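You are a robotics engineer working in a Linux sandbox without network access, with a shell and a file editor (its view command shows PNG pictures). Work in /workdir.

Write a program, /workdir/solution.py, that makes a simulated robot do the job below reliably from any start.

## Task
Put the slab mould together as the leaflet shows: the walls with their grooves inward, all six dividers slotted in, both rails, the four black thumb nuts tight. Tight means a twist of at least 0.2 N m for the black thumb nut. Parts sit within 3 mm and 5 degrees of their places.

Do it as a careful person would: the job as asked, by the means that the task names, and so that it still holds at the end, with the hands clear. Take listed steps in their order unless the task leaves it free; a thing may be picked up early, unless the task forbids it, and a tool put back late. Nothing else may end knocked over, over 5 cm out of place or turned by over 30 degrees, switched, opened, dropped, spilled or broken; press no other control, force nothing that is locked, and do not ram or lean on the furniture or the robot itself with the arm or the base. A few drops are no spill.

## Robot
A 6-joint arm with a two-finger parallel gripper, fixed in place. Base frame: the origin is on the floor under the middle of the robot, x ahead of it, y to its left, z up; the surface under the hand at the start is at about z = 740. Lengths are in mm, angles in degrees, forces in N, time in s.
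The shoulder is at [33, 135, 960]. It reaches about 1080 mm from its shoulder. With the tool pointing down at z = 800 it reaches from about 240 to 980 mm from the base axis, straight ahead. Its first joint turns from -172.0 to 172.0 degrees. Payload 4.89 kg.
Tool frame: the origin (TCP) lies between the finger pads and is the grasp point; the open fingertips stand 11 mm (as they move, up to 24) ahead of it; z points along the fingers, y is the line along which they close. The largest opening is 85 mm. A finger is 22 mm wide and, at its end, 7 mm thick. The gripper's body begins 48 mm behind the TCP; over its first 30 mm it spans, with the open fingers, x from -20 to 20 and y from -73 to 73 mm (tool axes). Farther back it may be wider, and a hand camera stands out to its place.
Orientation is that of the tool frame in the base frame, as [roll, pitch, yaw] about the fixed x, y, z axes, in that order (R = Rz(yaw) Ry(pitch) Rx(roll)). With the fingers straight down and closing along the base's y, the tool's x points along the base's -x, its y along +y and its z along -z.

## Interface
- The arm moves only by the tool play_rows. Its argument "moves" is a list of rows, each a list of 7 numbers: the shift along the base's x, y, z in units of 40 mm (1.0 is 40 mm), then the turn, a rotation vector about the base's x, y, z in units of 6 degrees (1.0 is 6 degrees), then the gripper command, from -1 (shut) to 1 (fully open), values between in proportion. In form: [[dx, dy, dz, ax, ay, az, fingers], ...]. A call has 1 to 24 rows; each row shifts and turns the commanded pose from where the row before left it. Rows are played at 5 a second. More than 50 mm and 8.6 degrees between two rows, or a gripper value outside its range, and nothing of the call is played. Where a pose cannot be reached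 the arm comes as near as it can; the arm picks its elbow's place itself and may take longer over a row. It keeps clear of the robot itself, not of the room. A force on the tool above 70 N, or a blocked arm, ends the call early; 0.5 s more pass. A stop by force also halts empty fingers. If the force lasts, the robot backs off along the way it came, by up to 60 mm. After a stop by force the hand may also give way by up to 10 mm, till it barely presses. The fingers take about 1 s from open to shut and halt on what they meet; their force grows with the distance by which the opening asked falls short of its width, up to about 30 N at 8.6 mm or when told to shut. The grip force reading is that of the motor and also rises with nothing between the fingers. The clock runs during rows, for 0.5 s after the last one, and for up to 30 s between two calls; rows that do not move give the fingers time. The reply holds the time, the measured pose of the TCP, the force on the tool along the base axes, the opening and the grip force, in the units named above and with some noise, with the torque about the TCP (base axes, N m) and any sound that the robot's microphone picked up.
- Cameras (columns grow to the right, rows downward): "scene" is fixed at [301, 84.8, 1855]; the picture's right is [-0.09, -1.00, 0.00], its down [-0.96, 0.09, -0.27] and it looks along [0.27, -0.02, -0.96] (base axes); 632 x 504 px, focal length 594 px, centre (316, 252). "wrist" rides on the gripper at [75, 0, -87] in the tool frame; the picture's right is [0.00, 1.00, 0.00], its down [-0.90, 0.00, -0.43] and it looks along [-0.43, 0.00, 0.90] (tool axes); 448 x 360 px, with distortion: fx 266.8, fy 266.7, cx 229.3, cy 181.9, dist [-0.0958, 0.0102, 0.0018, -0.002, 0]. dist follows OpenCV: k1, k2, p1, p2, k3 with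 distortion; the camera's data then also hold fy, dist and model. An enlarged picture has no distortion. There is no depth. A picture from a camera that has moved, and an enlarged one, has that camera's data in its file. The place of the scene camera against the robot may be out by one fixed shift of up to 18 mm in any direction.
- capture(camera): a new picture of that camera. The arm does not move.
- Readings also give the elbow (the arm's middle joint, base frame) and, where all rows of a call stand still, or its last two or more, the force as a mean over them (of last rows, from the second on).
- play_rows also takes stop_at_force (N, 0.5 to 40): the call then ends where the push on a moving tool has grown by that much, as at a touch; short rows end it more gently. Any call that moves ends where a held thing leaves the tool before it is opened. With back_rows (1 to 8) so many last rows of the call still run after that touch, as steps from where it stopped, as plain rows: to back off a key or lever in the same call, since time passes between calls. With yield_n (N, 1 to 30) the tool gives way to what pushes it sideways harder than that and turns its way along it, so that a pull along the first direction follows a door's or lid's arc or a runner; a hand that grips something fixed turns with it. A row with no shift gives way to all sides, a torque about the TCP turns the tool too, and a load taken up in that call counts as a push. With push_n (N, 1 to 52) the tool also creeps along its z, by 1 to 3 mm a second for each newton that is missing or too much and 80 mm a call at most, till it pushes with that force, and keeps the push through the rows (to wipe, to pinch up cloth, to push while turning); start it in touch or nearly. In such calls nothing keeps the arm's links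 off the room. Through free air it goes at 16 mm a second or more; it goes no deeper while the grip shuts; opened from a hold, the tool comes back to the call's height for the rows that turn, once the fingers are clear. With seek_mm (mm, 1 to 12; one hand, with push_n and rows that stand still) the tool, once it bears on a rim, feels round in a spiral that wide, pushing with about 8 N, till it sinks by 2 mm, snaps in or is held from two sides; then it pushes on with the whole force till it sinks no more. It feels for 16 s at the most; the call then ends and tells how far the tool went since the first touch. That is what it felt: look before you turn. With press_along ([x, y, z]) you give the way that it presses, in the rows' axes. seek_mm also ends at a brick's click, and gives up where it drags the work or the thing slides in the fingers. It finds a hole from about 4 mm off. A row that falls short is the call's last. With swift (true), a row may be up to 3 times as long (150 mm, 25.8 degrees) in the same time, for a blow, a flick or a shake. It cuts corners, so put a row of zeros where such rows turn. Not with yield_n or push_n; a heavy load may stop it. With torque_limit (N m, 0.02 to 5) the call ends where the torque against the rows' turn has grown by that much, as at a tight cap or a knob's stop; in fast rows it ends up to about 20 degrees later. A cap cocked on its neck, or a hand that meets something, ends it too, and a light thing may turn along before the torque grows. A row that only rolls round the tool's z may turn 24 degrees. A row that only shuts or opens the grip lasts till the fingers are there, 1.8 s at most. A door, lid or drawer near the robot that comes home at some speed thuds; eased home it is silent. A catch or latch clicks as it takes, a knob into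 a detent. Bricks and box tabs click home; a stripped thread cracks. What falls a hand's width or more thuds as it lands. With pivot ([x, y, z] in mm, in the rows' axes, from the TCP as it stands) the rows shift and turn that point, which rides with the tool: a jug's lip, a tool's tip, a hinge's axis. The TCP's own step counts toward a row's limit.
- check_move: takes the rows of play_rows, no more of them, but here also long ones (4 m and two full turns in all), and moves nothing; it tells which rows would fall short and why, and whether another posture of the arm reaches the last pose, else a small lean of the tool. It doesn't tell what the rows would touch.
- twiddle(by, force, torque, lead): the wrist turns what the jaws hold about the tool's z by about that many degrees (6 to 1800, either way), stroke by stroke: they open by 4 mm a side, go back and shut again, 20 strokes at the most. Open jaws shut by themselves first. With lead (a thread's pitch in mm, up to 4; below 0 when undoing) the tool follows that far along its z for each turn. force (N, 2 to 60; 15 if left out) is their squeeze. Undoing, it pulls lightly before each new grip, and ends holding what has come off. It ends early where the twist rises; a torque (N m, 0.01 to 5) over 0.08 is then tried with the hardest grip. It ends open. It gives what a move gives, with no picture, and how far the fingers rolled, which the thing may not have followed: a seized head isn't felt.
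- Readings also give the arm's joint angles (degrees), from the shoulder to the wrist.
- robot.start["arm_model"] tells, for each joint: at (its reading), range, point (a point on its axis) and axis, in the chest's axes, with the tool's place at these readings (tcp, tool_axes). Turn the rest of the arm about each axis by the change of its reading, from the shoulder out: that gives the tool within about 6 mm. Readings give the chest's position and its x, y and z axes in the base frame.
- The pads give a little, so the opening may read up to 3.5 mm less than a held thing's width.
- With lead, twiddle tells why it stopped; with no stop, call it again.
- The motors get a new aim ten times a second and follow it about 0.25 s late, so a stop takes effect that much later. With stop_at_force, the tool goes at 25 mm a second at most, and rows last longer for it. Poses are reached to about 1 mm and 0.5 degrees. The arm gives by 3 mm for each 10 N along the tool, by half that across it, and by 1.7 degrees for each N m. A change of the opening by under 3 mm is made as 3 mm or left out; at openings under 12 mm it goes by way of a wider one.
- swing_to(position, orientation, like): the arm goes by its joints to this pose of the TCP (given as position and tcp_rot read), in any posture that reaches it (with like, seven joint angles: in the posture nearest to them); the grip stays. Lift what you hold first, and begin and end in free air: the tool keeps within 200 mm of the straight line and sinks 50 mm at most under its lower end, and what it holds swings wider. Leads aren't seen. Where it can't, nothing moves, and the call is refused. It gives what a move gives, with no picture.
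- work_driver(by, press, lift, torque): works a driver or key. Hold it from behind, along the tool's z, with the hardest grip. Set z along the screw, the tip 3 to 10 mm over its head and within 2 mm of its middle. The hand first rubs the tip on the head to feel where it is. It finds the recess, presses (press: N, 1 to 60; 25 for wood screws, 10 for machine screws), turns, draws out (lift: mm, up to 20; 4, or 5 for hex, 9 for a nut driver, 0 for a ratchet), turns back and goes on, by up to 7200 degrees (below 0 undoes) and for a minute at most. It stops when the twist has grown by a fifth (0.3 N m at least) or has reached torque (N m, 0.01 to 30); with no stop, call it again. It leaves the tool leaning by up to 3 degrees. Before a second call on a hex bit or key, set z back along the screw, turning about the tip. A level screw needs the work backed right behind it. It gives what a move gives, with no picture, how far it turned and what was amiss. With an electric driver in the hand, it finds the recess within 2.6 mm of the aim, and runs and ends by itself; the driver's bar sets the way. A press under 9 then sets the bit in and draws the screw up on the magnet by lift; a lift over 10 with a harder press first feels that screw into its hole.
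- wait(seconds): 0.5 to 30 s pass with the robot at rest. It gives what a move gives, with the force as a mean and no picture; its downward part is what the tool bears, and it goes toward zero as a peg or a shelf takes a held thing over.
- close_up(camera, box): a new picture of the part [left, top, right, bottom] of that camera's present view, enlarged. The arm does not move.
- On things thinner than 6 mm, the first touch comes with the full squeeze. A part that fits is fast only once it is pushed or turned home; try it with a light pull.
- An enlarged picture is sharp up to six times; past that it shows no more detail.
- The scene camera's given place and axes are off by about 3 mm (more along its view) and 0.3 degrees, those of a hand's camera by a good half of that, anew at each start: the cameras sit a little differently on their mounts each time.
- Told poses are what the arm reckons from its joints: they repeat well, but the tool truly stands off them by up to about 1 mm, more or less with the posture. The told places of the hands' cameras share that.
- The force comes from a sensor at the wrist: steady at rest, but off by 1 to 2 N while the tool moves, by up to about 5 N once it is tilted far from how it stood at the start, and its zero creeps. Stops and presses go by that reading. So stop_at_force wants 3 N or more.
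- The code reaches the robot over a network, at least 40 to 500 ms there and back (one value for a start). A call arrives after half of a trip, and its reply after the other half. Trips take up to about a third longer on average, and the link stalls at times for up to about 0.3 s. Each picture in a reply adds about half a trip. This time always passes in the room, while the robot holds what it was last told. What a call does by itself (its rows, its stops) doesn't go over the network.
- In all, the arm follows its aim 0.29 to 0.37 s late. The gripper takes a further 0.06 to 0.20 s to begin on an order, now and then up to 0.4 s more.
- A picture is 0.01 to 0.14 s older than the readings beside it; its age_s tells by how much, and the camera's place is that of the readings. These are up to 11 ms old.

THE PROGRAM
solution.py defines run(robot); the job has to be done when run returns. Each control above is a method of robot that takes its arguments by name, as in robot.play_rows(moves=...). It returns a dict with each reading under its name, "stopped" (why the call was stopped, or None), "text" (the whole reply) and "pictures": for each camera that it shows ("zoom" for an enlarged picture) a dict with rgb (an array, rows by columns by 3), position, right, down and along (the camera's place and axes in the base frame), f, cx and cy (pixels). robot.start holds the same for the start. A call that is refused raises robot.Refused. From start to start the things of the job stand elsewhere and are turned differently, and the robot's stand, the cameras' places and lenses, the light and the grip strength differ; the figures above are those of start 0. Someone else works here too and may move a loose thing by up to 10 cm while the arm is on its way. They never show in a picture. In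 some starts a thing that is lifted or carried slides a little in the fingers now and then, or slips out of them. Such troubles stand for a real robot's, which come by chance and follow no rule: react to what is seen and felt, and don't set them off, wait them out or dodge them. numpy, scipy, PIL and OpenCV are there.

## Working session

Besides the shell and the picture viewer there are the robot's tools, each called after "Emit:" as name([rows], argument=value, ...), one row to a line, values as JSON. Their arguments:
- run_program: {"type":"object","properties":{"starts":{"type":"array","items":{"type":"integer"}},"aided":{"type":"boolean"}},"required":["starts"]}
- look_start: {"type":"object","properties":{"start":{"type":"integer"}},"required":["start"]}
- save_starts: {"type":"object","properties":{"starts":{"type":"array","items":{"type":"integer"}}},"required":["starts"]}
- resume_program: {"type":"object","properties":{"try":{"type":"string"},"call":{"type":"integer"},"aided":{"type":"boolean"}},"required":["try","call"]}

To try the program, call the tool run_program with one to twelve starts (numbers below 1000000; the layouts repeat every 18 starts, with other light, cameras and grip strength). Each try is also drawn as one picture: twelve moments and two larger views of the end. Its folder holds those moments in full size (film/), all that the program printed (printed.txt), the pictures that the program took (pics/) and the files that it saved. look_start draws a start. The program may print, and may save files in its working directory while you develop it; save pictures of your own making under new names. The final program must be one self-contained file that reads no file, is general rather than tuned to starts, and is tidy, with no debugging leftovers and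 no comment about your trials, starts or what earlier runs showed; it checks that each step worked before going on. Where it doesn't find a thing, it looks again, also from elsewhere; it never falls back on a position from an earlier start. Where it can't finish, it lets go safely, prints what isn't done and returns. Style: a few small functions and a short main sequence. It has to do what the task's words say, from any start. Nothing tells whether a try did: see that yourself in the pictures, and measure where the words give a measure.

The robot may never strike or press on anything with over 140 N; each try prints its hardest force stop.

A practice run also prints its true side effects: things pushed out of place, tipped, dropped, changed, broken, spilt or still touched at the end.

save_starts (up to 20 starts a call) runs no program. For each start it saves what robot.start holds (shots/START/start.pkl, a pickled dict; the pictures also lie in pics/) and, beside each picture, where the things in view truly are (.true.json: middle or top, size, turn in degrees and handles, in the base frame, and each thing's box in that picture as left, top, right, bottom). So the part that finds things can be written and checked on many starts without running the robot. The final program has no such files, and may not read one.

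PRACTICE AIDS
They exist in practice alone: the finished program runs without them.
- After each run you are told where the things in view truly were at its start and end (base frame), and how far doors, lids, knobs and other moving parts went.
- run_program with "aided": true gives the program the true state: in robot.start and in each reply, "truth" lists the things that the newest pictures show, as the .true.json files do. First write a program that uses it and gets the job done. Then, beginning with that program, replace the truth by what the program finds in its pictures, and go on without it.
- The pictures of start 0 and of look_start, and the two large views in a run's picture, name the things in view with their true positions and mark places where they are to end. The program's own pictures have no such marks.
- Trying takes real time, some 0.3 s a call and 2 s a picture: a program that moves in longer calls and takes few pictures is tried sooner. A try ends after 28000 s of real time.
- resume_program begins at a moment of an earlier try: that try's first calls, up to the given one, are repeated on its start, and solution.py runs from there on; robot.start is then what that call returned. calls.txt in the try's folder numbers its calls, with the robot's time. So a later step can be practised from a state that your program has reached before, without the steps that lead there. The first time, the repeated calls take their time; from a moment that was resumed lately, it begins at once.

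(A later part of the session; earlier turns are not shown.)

```bash
cd /workdir; grep -h "OFF 16" runs/036_start*/log.txt | sed 's/.*worst/worst/' | tr '\n' ' '; echo; awk '/^step thumb/{p=1} p' runs/036_start173/log.txt | grep -vE "seen|OFF" | sed 's/  */ /g; s/the force on the tool passed its limit at 70 N (the readings are from after the st/70N/' | cut -c1-125 | head -64
```

```text
worst 1.2 worst 3.3 worst 2.5 worst 2.9 worst 1.1 worst 1.4 worst 2.1 
step thumb nut 2584.6
 grip 5.8 0.2 25.0 True 0 [ 0. 0. 10.]
 loose [-3.82 -5.21 -0. 0.02 0.01 0. ] [0.56] 1
 grip 6.1 0.1 25.0 True 0 [ 0. 0. 10.]
 closed 24.8 [1.5, 1.0, 0.2] 23.3 [-0.19 -0.06 0.26 0.12 0.04 0.15]
 held [-1.91 0.55 0.06 -0. -0. 0. ] 0.63 24.8 2620.1
 mould [-0.35 0.09 -0.05 0. -0. -0.01] 0.52 4
 settle [-0.02 0.11 -0.01 0.01 -0.04 0.05] 3
 held [-1.89 0.66 -0.04 -0. -0. 0. ] 0.68 24.8 2635.7
 rim [ 0.1 -0.3 14.7] [1.6, 1.4, 1.0]
 seek [ 1.3 1.7 10.4] [2.4, 5.1, 6.0] 
 rim [ 1.3 1.2 10.5] [1.5, 0.7, 1.6]
 seek [ 0.5 0.4 10.7] [2.8, -1.3, 7.4] 
 rim [ 0.1 0.9 10.8] [0.8, 1.8, 1.8]
 seek [-0.6 1.6 10.4] [1.9, -1.9, 7.3] 
 lower True [-0.84 0.36 -1.18] [-0.6 1.64 10.43] [1.9, -1.9, 7.3] [-0.31, 0.12, -0.04]
 twiddle [ 1.4 2. -1.8 0.2 0.9 -120.1] the grip shut on nothing 420.0 3
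 twiddle [ 1.6 0.2 0.2 0.3 0.6 154.1] None 870.0 8
 twiddle [ 2.7 0.6 1.2 0.2 0.4 13.2] it turns too hard, or the strokes slip, at about 0.09 N m 720.0 9
 twiddle [ 3.5 0.7 -0.1 0.9 0.8 151. ] None 870.0 8
 twiddle [ 4.8 0.6 0. -0.2 0.6 149.6] None 1050.0 7
 twiddle [ 5.1 0.9 0.3 0.1 -0.2 151.1] None 870.0 8
 twiddle [ 5.1 0.7 0. 0.2 0.1 36.2] it turns too hard, or the strokes slip, at about 0.09 N m 531.0 8
 twiddle [ 5.3 0.6 0.1 0.4 0.3 39.5] it turns too hard, or the strokes slip, at about 0.08 N m 531.0 8
thumb nut: the nut does not get tight
 hunt 0 [ 654.6 -141.6 859. ] 86 0.02 [1, 1, 1, 1] False
 hunt 0 [ 636.7 -145.7 863.8] 56 0.01 [1, 1, 1, 1] False
 hunt 1 [764.5 772. 748.9] 31 0.11 [1, 1, 1] True
 hunt 1 [813.8 778.6 748.4] 59 0.04 [1, 1, 1] True
 hunt 2 [525.1 91.4 772.8] 41 0.49 [1, 1, 1, 1] True
 truth []
 grip 0.0 25.9 25.0 False 42 [-0. -1. 11.]
thumb nut: the fingers met something
 SHORT row 1 (row 1: the arm would meet the robot's body; short by 5.0 mm and 0.0 degrees) [477. 80. 839.] free_hand
 SHORT row 1 (row 1: the arm would meet the robot's body; short by 28.0 mm and 0.0 degrees) [477. 80. 844.] free_hand
 SHORT row 1 (row 1: the arm would meet the robot's body; short by 30.0 mm and 0.0 degrees) [477. 80. 844.] travel
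 SHORT row 1 (row 1: the arm would meet the robot's body; short by 30.0 mm and 0.0 degrees) [477. 80. 844.] travel
 SHORT row 1 (row 1: the arm would meet the robot's body; short by 30.0 mm and 0.0 degrees) [477. 80. 844.] travel
 SHORT row 1 (row 1: the arm would meet the robot's body; short by 30.0 mm and 0.0 degrees) [477. 80. 844.] travel
 hunt 0 [505.4 210.5 778.4] 21 -0.04 [1, 1, 1, 1] True
 hunt 0 [512.8 205.4 775.5] 21 -0.03 [1, 1, 1, 1] True
 hunt 1 [230.1 57.1 763. ] 132 0.02 [1, 1, 1] True
 hunt 1 [186.1 102. 777.3] 94 0.07 [1, 1, 1, 1] False
 hunt 2 [525.3 90.7 770.6] 35 0.49 [1, 1, 1, 1] True
 truth []
 grip 0.0 34.0 25.0 False 42 [ 1. 2. 11.]
 HARD stopped in row 6: 70N [482.7, 73.7, 844.1] [1.9, 2.9, 1.7]
thumb nut: stopped in row 6: 70Nop)
 SHORT row 1 (row 1: the arm would meet the robot's body; short by 9.0 mm and 0.0 degrees) [483. 74. 845.] free_hand
 hunt 0 [625.8 285.1 859.9] 47 0.01 [1, 1, 1, 1] False
 hunt 0 [620. 282.8 853.9] 86 0.0 [1, 1, 1, 1] False
 hunt 1 [218.8 619. 735. ] 158 0.04 [1, 1, 1, 1] True
 hunt 1 [218.4 583.9 743.2] 131 0.04 [1, 1, 1, 1] True
 hunt 2 [526.3 91.3 773.6] 39 0.46 [1, 1, 1, 1] True
 truth []
 grip 0.0 33.4 25.0 False 42 [-0. 1. 11.]
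 HARD stopped in row 6: 70N [482.8, 74.4, 844.7] [3.1, 2.8, 2.5]
thumb nut: stopped in row 6: 70Nop)
 SHORT row 1 (row 1: the arm would meet the robot's body; short by 7.0 mm and 0.0 degrees) [482. 74. 846.] free_hand
 hunt 0 [610.7 291.2 868.1] 49 0.03 [1, 1, 1, 1] False
 hunt 0 [650.7 313.9 835. ] 50 0.0 [1, 1, 1, 1] False
 hunt 1 [715.6 745.4 837.9] 42 0.13 [1, 1, 1, 1] False
 hunt 1 [713.2 707.8 806.3] 36 0.03 [1, 1, 1, 1] False
 hunt 2 [525.8 90.7 770.7] 32 0.47 [1, 1, 1, 1] True
```

```bash
cd /workdir; awk '/^step thumb/{p=1} p' runs/036_start173/log.txt | grep -vE "seen|OFF" | sed 's/  */ /g; s/the force on the tool passed its limit at 70 N (the readings are from after the st/70N/' | cut -c1-125 | tail -14; echo; grep -E "^(long|end|cross|rail|thumb)" runs/036_start165/log.txt | sed 's/row [0-9]*//' | uniq -c | cut -c1-90; grep "^step" runs/036_start165/log.txt | awk '{printf "%s ", $NF}'
```

```text
 HARD stopped in row 1: the arm was blocked (hand on something outside); the commanded pose is now the mea [479.4, 74.1, 835.
thumb nut: stopped in row 1: the arm was blocked (hand on something outside)
 HARD stopped in row 1: the arm was blocked (hand on something outside); the commanded pose is now the mea [479.4, 74.1, 835.
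thumb nut: stopped in row 1: the arm was blocked (hand on something outside)
 HARD stopped in row 1: the arm was blocked (hand on something outside); the commanded pose is now the mea [479.4, 74.1, 835.
thumb nut: stopped in row 1: the arm was blocked (hand on something outside)
 HARD stopped in row 1: the arm was blocked (hand on something outside); the commanded pose is now the mea [479.4, 74.1, 835.
thumb nut: stopped in row 1: the arm was blocked (hand on something outside)
 HARD stopped in row 1: the arm was blocked (hand on something outside); the commanded pose is now the mea [479.4, 74.1, 835.
thumb nut: stopped in row 1: the arm was blocked (hand on something outside)
Stopped: the thumb nut will not go into its place. Not in place: thumb nut, thumb nut, thumb nut, thumb nut.
 HARD stopped in row 1: the arm was blocked (hand on something outside); the commanded pose is now the mea [479.4, 74.1, 835.
 HARD stopped in row 1: the arm was blocked (hand on something outside); the commanded pose is now the mea [479.4, 74.1, 835.
 HARD stopped in row 1: the arm was blocked (hand on something outside); the commanded pose is now the mea [479.4, 74.1, 835.

      1 long divider: injected
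      1 thumb nut: the thumb nut needs a better grip
      1 thumb nut: injected
      1 thumb nut: the thumb nut needs a better grip
      1 thumb nut: injected
      2 thumb nut: the thumb nut does not show in the fingers
      1 thumb nut: injected
      1 thumb nut: stopped in : the held thing left the tool
      5 thumb nut: the thumb nut does not show in the fingers
      1 thumb nut: the nut does not get tight
      4 thumb nut: the thumb nut does not show in the fingers
      1 thumb nut: stopped in : the held thing left the tool
121.5 235.6 326.8 420.4 501.1 594.0 769.8 862.2 945.2 1014.5 1097.7 1198.8 1287.9 1537.0 1793.5 2207.8 
```

```bash
cd /workdir; ls; ls src; wc -l src/*
```

```text
__pycache__
bak
build.sh
final.sh
pics
runs
shots
solution.py
src
start0
tmp
a_geom.py
b_vision.py
c_arm.py
d_survey.py
d_tumbled.py
dbg_drag.py
dbg_draw.py
dbg_drop.py
dbg_inject.py
dbg_log.py
dbg_nonut.py
dbg_nut.py
dbg_off.py
dbg_reach.py
dbg_rec1.py
dbg_slide.py
dbg_steps.py
dbg_topple.py
dbg_truth.py
e_plan.py
f_bench.py
g_hand.py
h_job.py
   182 src/a_geom.py
   215 src/b_vision.py
   188 src/c_arm.py
    86 src/d_survey.py
   127 src/d_tumbled.py
    10 src/dbg_drag.py
    16 src/dbg_draw.py
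    53 src/dbg_drop.py
    78 src/dbg_inject.py
    17 src/dbg_log.py
     5 src/dbg_nonut.py
    20 src/dbg_nut.py
    19 src/dbg_off.py
    18 src/dbg_reach.py
    16 src/dbg_rec1.py
    50 src/dbg_slide.py
    31 src/dbg_steps.py
    45 src/dbg_topple.py
    19 src/dbg_truth.py
   144 src/e_plan.py
   241 src/f_bench.py
   206 src/g_hand.py
   133 src/h_job.py
  1919 total
```

```bash
cd /workdir; cat src/a_geom.py src/b_vision.py
```

```text
"""Puts the slab mould together: long walls, end walls, long dividers, cross dividers, rails, thumb nuts.

The hand camera finds the parts by their colour and fits their outlines. Each part is measured again in the fingers,
lowered into its seat by feel and checked with a touch on its top. One that slips or is moved is looked for and
stood up again. Lengths are in mm, angles in degrees, and poses are 4 x 4 matrices in the robot's base frame.
"""
import itertools
from contextlib import suppress
from functools import cache
from typing import NamedTuple

import cv2
import numpy as np
from scipy.optimize import least_squares
from scipy.spatial.transform import Rotation

TABLE = 740.0           # height of the bench
FLOOR = TABLE + 19.5    # height of the mould's floor
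STUD_X, STUD_Y, STUD_TOP = 116.0, 93.5, 68.5


class Trouble(Exception):
    """A step went wrong in a way that calls for another look."""


class Stuck(Exception):
    """The job can't go on."""


# ---------------------------------------------------------------- poses

def pose(x=0.0, y=0.0, z=0.0, yaw=0.0, pitch=0.0, roll=0.0):
    T = np.eye(4)
    T[:3, :3] = Rotation.from_euler('xyz', [roll, pitch, yaw], degrees=True).as_matrix()
    T[:3, 3] = x, y, z
    return T


def twist(d):
    """The pose for a shift (mm) and a rotation vector (degrees), or a pose for each row of them."""
    T = np.tile(np.eye(4), d.shape[:-1] + (1, 1))
    T[..., :3, :3], T[..., :3, 3] = Rotation.from_rotvec(d[..., 3:], degrees=True).as_matrix(), d[..., :3]
    return T


def untwist(T):
    return np.r_[T[:3, 3], Rotation.from_matrix(T[:3, :3]).as_rotvec(degrees=True)]


def apply(T, points):
    return np.asarray(points, float) @ T[:3, :3].T + T[:3, 3]


def bearing_of(v):
    return np.degrees(np.arctan2(v[1], v[0]))


def yaw_of(T):
    return bearing_of(T[:2, 0])


def level(T, z):
    return pose(*T[:2, 3], z, yaw_of(T))


def unit(v):
    return v / np.maximum(np.linalg.norm(v, axis=-1, keepdims=True), 1e-9)


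def wrap(angle):
    return (angle + 180.0) % 360.0 - 180.0


def tilt_of(T):
    return np.degrees(np.arccos(np.clip(T[2, 2], -1, 1)))


def grid_over(box, step=np.inf):
    axes = [np.linspace(a, b, int((b - a) / step) + 2) for a, b in zip(*box)]
    return np.array(list(itertools.product(*axes)))


inv, norm = np.linalg.inv, np.linalg.norm


# ---------------------------------------------------------------- the parts

class Shape:
    """A kind of part. Its origin is the middle of its top, x its length, +y its grooved side.

    cuts are (x, width) of grooves `deep` into the +y side, or of slots from height slot[0] to slot[1].
    colour is (warmth, greenness, weight of brightness); rest is the height of its top as laid out.
    hold is where it is best gripped: how far off its middle, and how far down the fingertips reach.
    """

    def __init__(self, name, size, colour, rest, hold=None, cuts=(), deep=0.0, slot=None, holes=(), bevel=0.0):
        self.name, self.size, self.colour, self.rest = name, np.array(size, float), colour, rest
        self.hold, self.cuts, self.deep, self.bevel = hold, cuts, deep, bevel
        a, b, h = size[0] / 2, size[1] / 2, size[2]
        ends = [-a] + [x + s * w / 2 for x, w in cuts for s in (-1, 1)] + [a]
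        boxes = [[(x0, -b, -h), (x1, b, 0)] for x0, x1 in zip(ends[::2], ends[1::2])]
        if cuts:
            low, high = slot or (-h, 0)
            boxes.append([(-a, -b, low), (a, b - deep, high)])
        self.boxes, self.hull = np.array(boxes, float), np.array([[(-a, -b, -h), (a, b, 0)]])
        self.cores = self.boxes + np.array([[bevel] * 3, [-bevel] * 3])
        self.edges = np.vstack([box_edges(*core) for core in self.cores])
        marks = [ring(x, y, r, -1) for x, y, r in holes]
        if deep or (slot and slot[1] < 0):
            for x, w in cuts:
                for s in (-1, 1):
                    marks.append(line((x + s * w / 2, b - (deep or 2 * b) + 1, 0), (x + s * w / 2, b - 1, 0),
                                      (-s, 0, 0), 0.5))
        self.marks = np.vstack(marks) if marks else np.zeros((0, 9))
        spots = ([(b - k, 0) for k in (1.5, 2.5, 3.5)] if deep or not slot else
                 [(0, z) for z in np.linspace(2, 18, 5) * (1 if slot[1] == 0 else -1) - h * (slot[1] == 0)])
        self.hollows = np.array([(x + dx, y, z) for x, _ in cuts for dx in (-1, 0, 1) for y, z in spots])


def line(p, q, outward=(0, 0, 0), step=2.0):
    """Rows of (point, tangent, outward direction) along a line."""
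    p, q = np.array(p, float), np.array(q, float)
    n = int(np.clip(norm(q - p) / step, 5, 70))
    points = p + (np.arange(n)[:, None] + 1) / (n + 1) * (q - p)
    return np.hstack([points, np.tile(np.r_[unit(q - p), outward], (n, 1))])


def ring(x, y, r, sign):
    a = np.radians(np.arange(0, 360, 15 if sign < 0 else 5))
    c, s, o = np.cos(a), np.sin(a), np.zeros(len(a))
    return np.stack([x + r * c, y + r * s, o, -s, c, o, sign * c, sign * s, o], 1)


def box_edges(low, high):
    corners = list(itertools.product(*zip(low, high)))
    return np.vstack([line(p, q, step=2.0 if p[0] != q[0] or p[2] != q[2] else 0.7)
                      for p, q in itertools.combinations(corners, 2) if np.sum(np.not_equal(p, q)) == 1])


WOOD = (0.48, 0.08, 1.0)
BASE = Shape('base', (290, 230, 0.6), (-0.025, 0.045, 3.0), FLOOR)
LONG_WALL = Shape('long wall', (264, 24, 45), WOOD, TABLE + 45, (34, 29), [(-STUD_X, 17.2), (STUD_X, 17.2)],
                  deep=5, holes=[(-STUD_X, -2.5, 3.65), (STUD_X, -2.5, 3.65)])
END_WALL = Shape('end wall', (166, 16, 45), WOOD, TABLE + 45, (0, 29), [(-27, 5.2), (27, 5.2)], deep=5, bevel=1.0)
LONG_DIVIDER = Shape('long divider', (223.4, 4, 44), (-0.55, 0.035, 1.0), TABLE + 51, (0, 21),
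                     [(x, 6.5) for x in (-66, -22, 22, 66)], slot=(-44, -23), bevel=0.5)
CROSS_DIVIDER = Shape('cross divider', (155.6, 4, 44), (-0.01, -0.01, 3.0), TABLE + 51, (0, 21),
                      [(-27, 5), (27, 5)], slot=(-21, 0), bevel=0.5)
RAIL = Shape('rail', (212, 20, 9), (0.68, 0.01, 0.0), TABLE + 21, (10, 7.5),
             holes=[(-STUD_Y, 0, 3.85), (STUD_Y, 0, 3.85)], bevel=0.4)
NUT = Shape('thumb nut', (25, 25, 16), (-0.02, -0.01, -2.0), TABLE + 16, (0, 14))
LEAFLET = Shape('leaflet', (420, 20, 0.6), (0.0, 0.0, 3.0), TABLE)
SEAM = Shape('foot of the side wall', (640, 14, 0.6), (0.0, 0.0, -10.0), TABLE)
RIM = Shape('long wall in its place', LONG_WALL.size, WOOD, FLOOR + 45)
WALLS, DIVIDERS = (LONG_WALL, END_WALL), (LONG_DIVIDER, CROSS_DIVIDER)
CORNERS = [(sx * STUD_X, sy * STUD_Y) for sx, sy in ((1, 1), (-1, -1), (1, -1), (-1, 1))]
BASE_BOXES = np.array([[(-145, -115, -20), (145, 115, 0)]] +
                      [[(x - 3, y - 3, 0), (x + 3, y + 3, STUD_TOP)] for x, y in CORNERS])
CELL_BOXES = np.array([[(-STUD_X, -STUD_Y, 0), (STUD_X, STUD_Y, 45)]])

# A leaflet's frame: the middle of its foot, with y to the back. It leans back, here as a flight of steps.
BOARD_BOXES = np.array([[(-213, 10 * k - 3, 0), (213, 150, 19 * (k + 1))] for k in range(14)])
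FRONT_BOXES = np.array([[(-2000, -2000, 0), (2000, -560, 50)]])  # where the bench ends
BENCH = np.array([[(-2000, -2000, -50), (2000, 2000, 0)]]), pose(z=TABLE)

# The stretch of rack or rest under each part that is laid out on one.
STAND_BOXES = {shape: np.array([[(-x, -y, 0), (x, y, z)]]) for shape, x, y, z in
               ((LONG_DIVIDER, 55, 20, 20), (CROSS_DIVIDER, 55, 20, 20), (RAIL, 65, 30, 12))}

# The room's frame: the bench's far left corner. The walls, room for switches on them, and the next workplace's leaflet.
ROOM_BOXES = np.array([[(0, 0, 0), (2000, 500, 900)], [(-500, -2000, 0), (0, 500, 900)],
                       [(0, -2000, 290), (16, 0, 900)], *(BOARD_BOXES + (1228, -190, 0))])
WORK_BOXES = np.array([[(x, y - 95, 0), (x + 100, y, 0)] for x in range(10, 1100, 100) for y in range(-30, -700, -95)])

# The leaflet's steps: the part, its seats on the base, what it slots into, and how far down it slides.
STEPS = [(LONG_WALL, [pose(0, -91, 45), pose(0, 91, 45, 180)], None, STUD_TOP),
         (END_WALL, [pose(s * STUD_X, 0, 45, s * 90) for s in (-1, 1)], LONG_WALL, 45.0),
         (LONG_DIVIDER, [pose(0, y, 44) for y in (-27, 27)], END_WALL, 45.0),
         (CROSS_DIVIDER, [pose(x, 0, 44, 90) for x in (-22, 22, -66, 66)], LONG_DIVIDER, 45.0),
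         (RAIL, [pose(s * STUD_X, 0, 54, 90) for s in (-1, 1)], None, STUD_TOP - 45),
         (NUT, [pose(x, y, 70) for x, y in CORNERS], None, STUD_TOP - 54)]
SEATS = [(shape, seat, mate, slide) for shape, seats, mate, slide in STEPS for seat in seats]


# ---------------------------------------------------------------- pictures

def tones(rgb):
    """Brightness, warmth and greenness on a log scale, which leaves the last two alone under shade."""
    r, g, b = np.moveaxis(np.log(rgb + 4.0), -1, 0)
    return np.stack([(r + g + b) / 3, r - b, g - (r + b) / 2], -1)


def grey_of(views):
    """The tones of the grey bench, which is most of what is light and smooth in wide pictures."""
    t = tones(cv2.blur(np.vstack([view.rgb for view in views]), (5, 5)))
    rough = cv2.morphologyEx(t[..., 0], cv2.MORPH_GRADIENT, np.ones((15, 15)))
    return np.median(t[(rough < np.median(rough)) & (t[..., 0] > np.median(t[..., 0]) - 0.4)], 0)


def likeness(shape, t):
    """How much tones (taken against grey) look like that part; only differences of this matter."""
    warm, green, weight = shape.colour
    return weight * t[..., 0] - np.hypot((t[..., 1] - warm) / 0.2, (t[..., 2] - green) / 0.035)


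class View:
    """A picture with its camera; `fix` corrects the told place of that camera."""

    def __init__(self, picture, grey, fix):
        self.rgb, self.grey, self.fix = picture['rgb'].astype(np.float32), grey, fix
        self.told = pose(*picture['position'])
        axes = np.column_stack([picture[k] for k in ('right', 'down', 'along')])
        self.told[:3, :3] = Rotation.from_matrix(axes).as_matrix()
        self.f, self.centre = picture['f'], np.array([picture['cx'], picture['cy']]) - 0.5
        self.size = np.array(self.rgb.shape[1::-1])

    @property
    def pose(self):
        return self.told @ self.fix

    @property
    def horizon(self):
        """The first row that the fingers can reach into."""
        return max(int(self.centre[1] + 0.12 * self.f), 0)

    def project(self, points):
        p = apply(inv(self.pose), points)
        return p[..., :2] / np.maximum(p[..., 2:], 1.0) * self.f + self.centre

    def inside(self, uv, margin=0.0):
        return ((uv >= margin) & (uv <= self.size - 1 - margin)).all(-1)

    def sample(self, uv, image=None):
        uv = uv.astype(np.float32)
        return cv2.remap(self.rgb if image is None else image, uv[..., 0], uv[..., 1], cv2.INTER_LINEAR,
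                         borderMode=cv2.BORDER_REPLICATE)


def reach_of_rays(boxes, T, eye, points, grow=0.0):
    """Where each ray from the eye through a point first meets the boxes: 1 is at the point, inf a miss."""
    back = inv(T)
    origin = apply(back, eye)
    step = apply(back, points) - origin
    step[abs(step) < 1e-9] = 1e-9
    low = (boxes[:, None, 0] - grow - origin) / step
    high = (boxes[:, None, 1] + grow - origin) / step
    enter, leave = np.minimum(low, high).max(-1), np.maximum(low, high).min(-1)
    return np.where((enter < leave) & (leave > 0), enter, np.inf).min(0)


def outline(shape, eye):
    """Rows of (point, tangent, outward) along the edges of a part that show from the eye, all in its frame."""
    if shape is NUT:
        rim = ring(0, 0, shape.size[0] / 2 + 0.3, 1)
        rim[:, 2] = np.where(((eye - rim[:, :3]) * rim[:, 6:]).sum(1) > 0, -10.3, -0.8)
        return rim
    points, tangents = shape.edges[:, :3], shape.edges[:, 3:6]
    across = unit(np.cross(tangents, points - eye))
    found = [shape.marks] if eye[2] > 0 else []
    for out in (across, -across):
        clear = [np.isinf(reach_of_rays(shape.cores, np.eye(4), eye, points + d * out))
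                 for d in (0.05, shape.bevel + 1.0, -0.05)]
        found.append(np.hstack([points + shape.bevel * out, tangents, out])[clear[0] & clear[1] & ~clear[2]])
    return np.vstack(found)


def showing(pieces, T, eye, blockers):
    """For each (shape, place) of a group at T: the shape and its unhidden outline in the group's frame."""
    for shape, place in pieces:
        rows = outline(shape, apply(inv(T @ place), eye))
        rows = np.hstack([apply(place, rows[:, :3]), rows[:, 3:6] @ place[:3, :3].T, rows[:, 6:] @ place[:3, :3].T])
        others = [(s.boxes, T @ p) for s, p in pieces if p is not place and s is not BASE]
        for boxes, where in list(blockers) + others:
            rows = rows[reach_of_rays(boxes, where, eye, apply(T, rows[:, :3]), 1.0) > 1.0]
        yield shape, rows


def alone(shape):
    return [(shape, np.eye(4))]


class Traces:
    """Colour profiles across the expected outline of a part in one view, and how edge-like each spot is."""

    def __init__(self, shape, rows, T, view, span):
        self.view, self.points, self.slack = view, rows[:, :3], 0.5 * (shape is NUT)
        self.uv = view.project(apply(T, self.points))
        along, out = (view.project(apply(T, self.points + 0.1 * rows[:, k:k + 3])) - self.uv for k in (3, 6))
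        along = unit(along)
        self.normal = unit(out - along * (out * along).sum(1, keepdims=True))
        self.mm = apply(inv(view.pose) @ T, self.points)[:, 2] / view.f
        self.half = int(np.clip(span / np.median(self.mm), 3, 200)) + 6
        grid = self.uv[:, None] + np.arange(-self.half, self.half + 1)[:, None] * self.normal[:, None]
        self.rgb = np.mean([view.sample(grid + k * along[:, None]) for k in (-2, -1, 0, 1, 2)], 0)
        like = likeness(shape, tones(self.rgb) - view.grey).astype(np.float32)
        step = cv2.filter2D(like, -1, np.float32([[1, 2, 1, 0, -1, -2, -1]]) / 4, borderType=cv2.BORDER_REPLICATE)
        self.step = np.maximum(step, 0) * view.inside(grid, 2)

    def offsets(self, T):
        """How far (px) the outline would lie outward of the traces' middles with the part at T."""
        return ((self.view.project(apply(T, self.points)) - self.uv) * self.normal).sum(1)

    def slopes(self, T):
        return (np.stack([self.offsets(T @ nudge) for nudge in NUDGES], 1) - self.offsets(T)[:, None]) / 0.05

    def pick(self, T, span):
        """The best edge within span (mm) of the outline at T: its offset (px) and its weight."""
        k, rows = np.arange(2 * self.half + 1), np.arange(len(self.uv))[:, None]
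        away = (k - self.half - self.offsets(T)[:, None]) / np.maximum(span / self.mm, 1.5)[:, None]
        peaks = self.step >= cv2.dilate(self.step, np.ones((1, 3)))
        merit = np.minimum(self.step, 2.0) * peaks * np.exp(-0.5 * away ** 2) * (abs(away) < 2)
        best = 5 + merit[:, 5:-5].argmax(1)[:, None]
        near = self.rgb[rows, best + np.arange(-4, 5)]
        contrast = unit(near[:, 1:3].mean(1) - near[:, -3:-1].mean(1))
        fall = np.maximum(-np.diff((near * contrast[:, None]).sum(-1)), 0) * [0.3, 0.8, 1, 1, 1, 1, 0.8, 0.3]
        fine = (fall ** 2 * np.arange(-3.5, 4)).sum(1) / ((fall ** 2).sum(1) + 1e-6)
        strength = self.step[rows, best][:, 0] * (merit[rows, best][:, 0] > 0)
        return best[:, 0] - self.half + fine, np.clip((strength - 0.25) / 0.5, 0, 1)


NUDGES = [twist(0.05 * d) for d in np.eye(6)]


def traces_of(pieces, T, views, blockers, span):
    """The views are all taken from one place."""
    traces = []
    for shape, rows in showing(pieces, T, views[0].pose[:3, 3], blockers) if views else ():
        for view in views:
            seen = rows[view.inside(view.project(apply(T, rows[:, :3])), 4)]
            if len(seen):
                traces.append(Traces(shape, seen, T, view, span))
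    return traces


def lattice(*ranges):
    return np.array(list(itertools.product(*[np.linspace(-r, r, 15) if r else [0.0] for r in ranges])))


def search(pieces, T, views, blockers, steps):
    """The pose, one of those twists away from T, whose outline lies best on edges."""
    ranges = abs(steps).max(0)
    lever = np.radians(ranges[3:].max()) * pieces[0][0].size[0] / 2
    traces = traces_of(pieces, T, views, blockers, ranges[:3].max() + lever)
    score = -0.01 * norm(steps / np.maximum(ranges, 1e-9), axis=1) * (1 + sum(len(t.points) for t in traces))
    for t in traces:
        blur = max(0.7, ranges[:3].max() / 14 / np.median(t.mm))
        wide = cv2.dilate(np.minimum(t.step, 1.5), np.ones((1, 2 * int(blur) + 1)))
        wide = cv2.GaussianBlur(wide, (2 * int(2 * blur) + 1, 1), blur)
        at = np.clip(np.rint(steps @ t.slopes(T).T).astype(int) + t.half, 0, 2 * t.half)
        score = score + wide[np.arange(len(wide)), at].sum(1)
    return T @ twist(steps[score.argmax()])


def fit(pieces, T, views, blockers, sigma):
    """Settles T on the edges, held to where it began by sigma. Gives the pose and the share of edge found."""
    prior, sigma, share = T, np.array(sigma, float), 0.0
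    for spans in ((1.5, 1.0, 0.6), (0.5, 0.35, 0.25)):
        traces = traces_of(pieces, T, views, blockers, 2 * spans[0])
        for span in spans if traces else ():
            H = np.diag(1 / sigma ** 2)
            g = -H @ untwist(inv(prior) @ T)
            hits = []
            for t in traces:
                at, weight = t.pick(T, span + t.slack)
                miss, J = at - t.offsets(T), t.slopes(T)
                scale = np.maximum((span + 2 * t.slack) / t.mm, 0.6)
                w = weight / (1 + (miss / scale) ** 2) ** 2 / np.maximum(0.25 / t.mm, 1.0) ** 2
                H, g = H + J.T @ (J * w[:, None]), g + J.T @ (w * miss)
                hits.append((weight > 0.3) & (abs(miss) < np.maximum((0.4 + t.slack) / t.mm, 1.0)))
            T, share = T @ twist(np.linalg.solve(H, g)), np.concatenate(hits).mean()
    return T, share


def find(pieces, T, views, blockers, reach, sigma):
    """Finds a group that lies level within reach (mm) of T. Gives its pose and the share of edge found."""
    turn = 0.0 if pieces[0][0] is NUT else 50.0 / pieces[0][0].size[0]
    for r in (reach, reach / 4) if reach > 4 else (reach,):
        T = search(pieces, T, views, blockers, lattice(r, r, 0, 0, 0, r * turn * 2))
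    return fit(pieces, T, views, blockers, sigma)


def find_slid(shape, T, tcp, views, blockers):
    """Finds a part that was gripped at T. When it slides between the pads it sinks, and tips toward its heavy end."""
    off = 0.0 if shape is NUT else apply(inv(T), tcp)[0]
    tip = -off / (off ** 2 + 28 ** 2)
    way = np.array([tip * shape.hold[1] / 2, 0, -1, 0, np.degrees(tip), 0])
    for low, high in ((0, 13), (-2, 2)):
        T = search(alone(shape), T, views, blockers, np.linspace(low, high, 21)[:, None] * way)
    sigma = 0.7, 0.3, 1, 0.02, 0.01 + abs(off) / 25, 0.003 if shape is NUT else 0.3
    return fit(alone(shape), T, views, blockers, sigma)


def filled(shape, T, views):
    """How much like the part itself its cuts look. Of two ways round, the right one gives less."""
    points = apply(T, shape.hollows)
    seen = [view.sample(uv[None])[0, view.inside(uv, 2)] for view in views for uv in [view.project(points)]]
    return likeness(shape, tones(np.vstack(seen)) - views[0].grey).mean()
```

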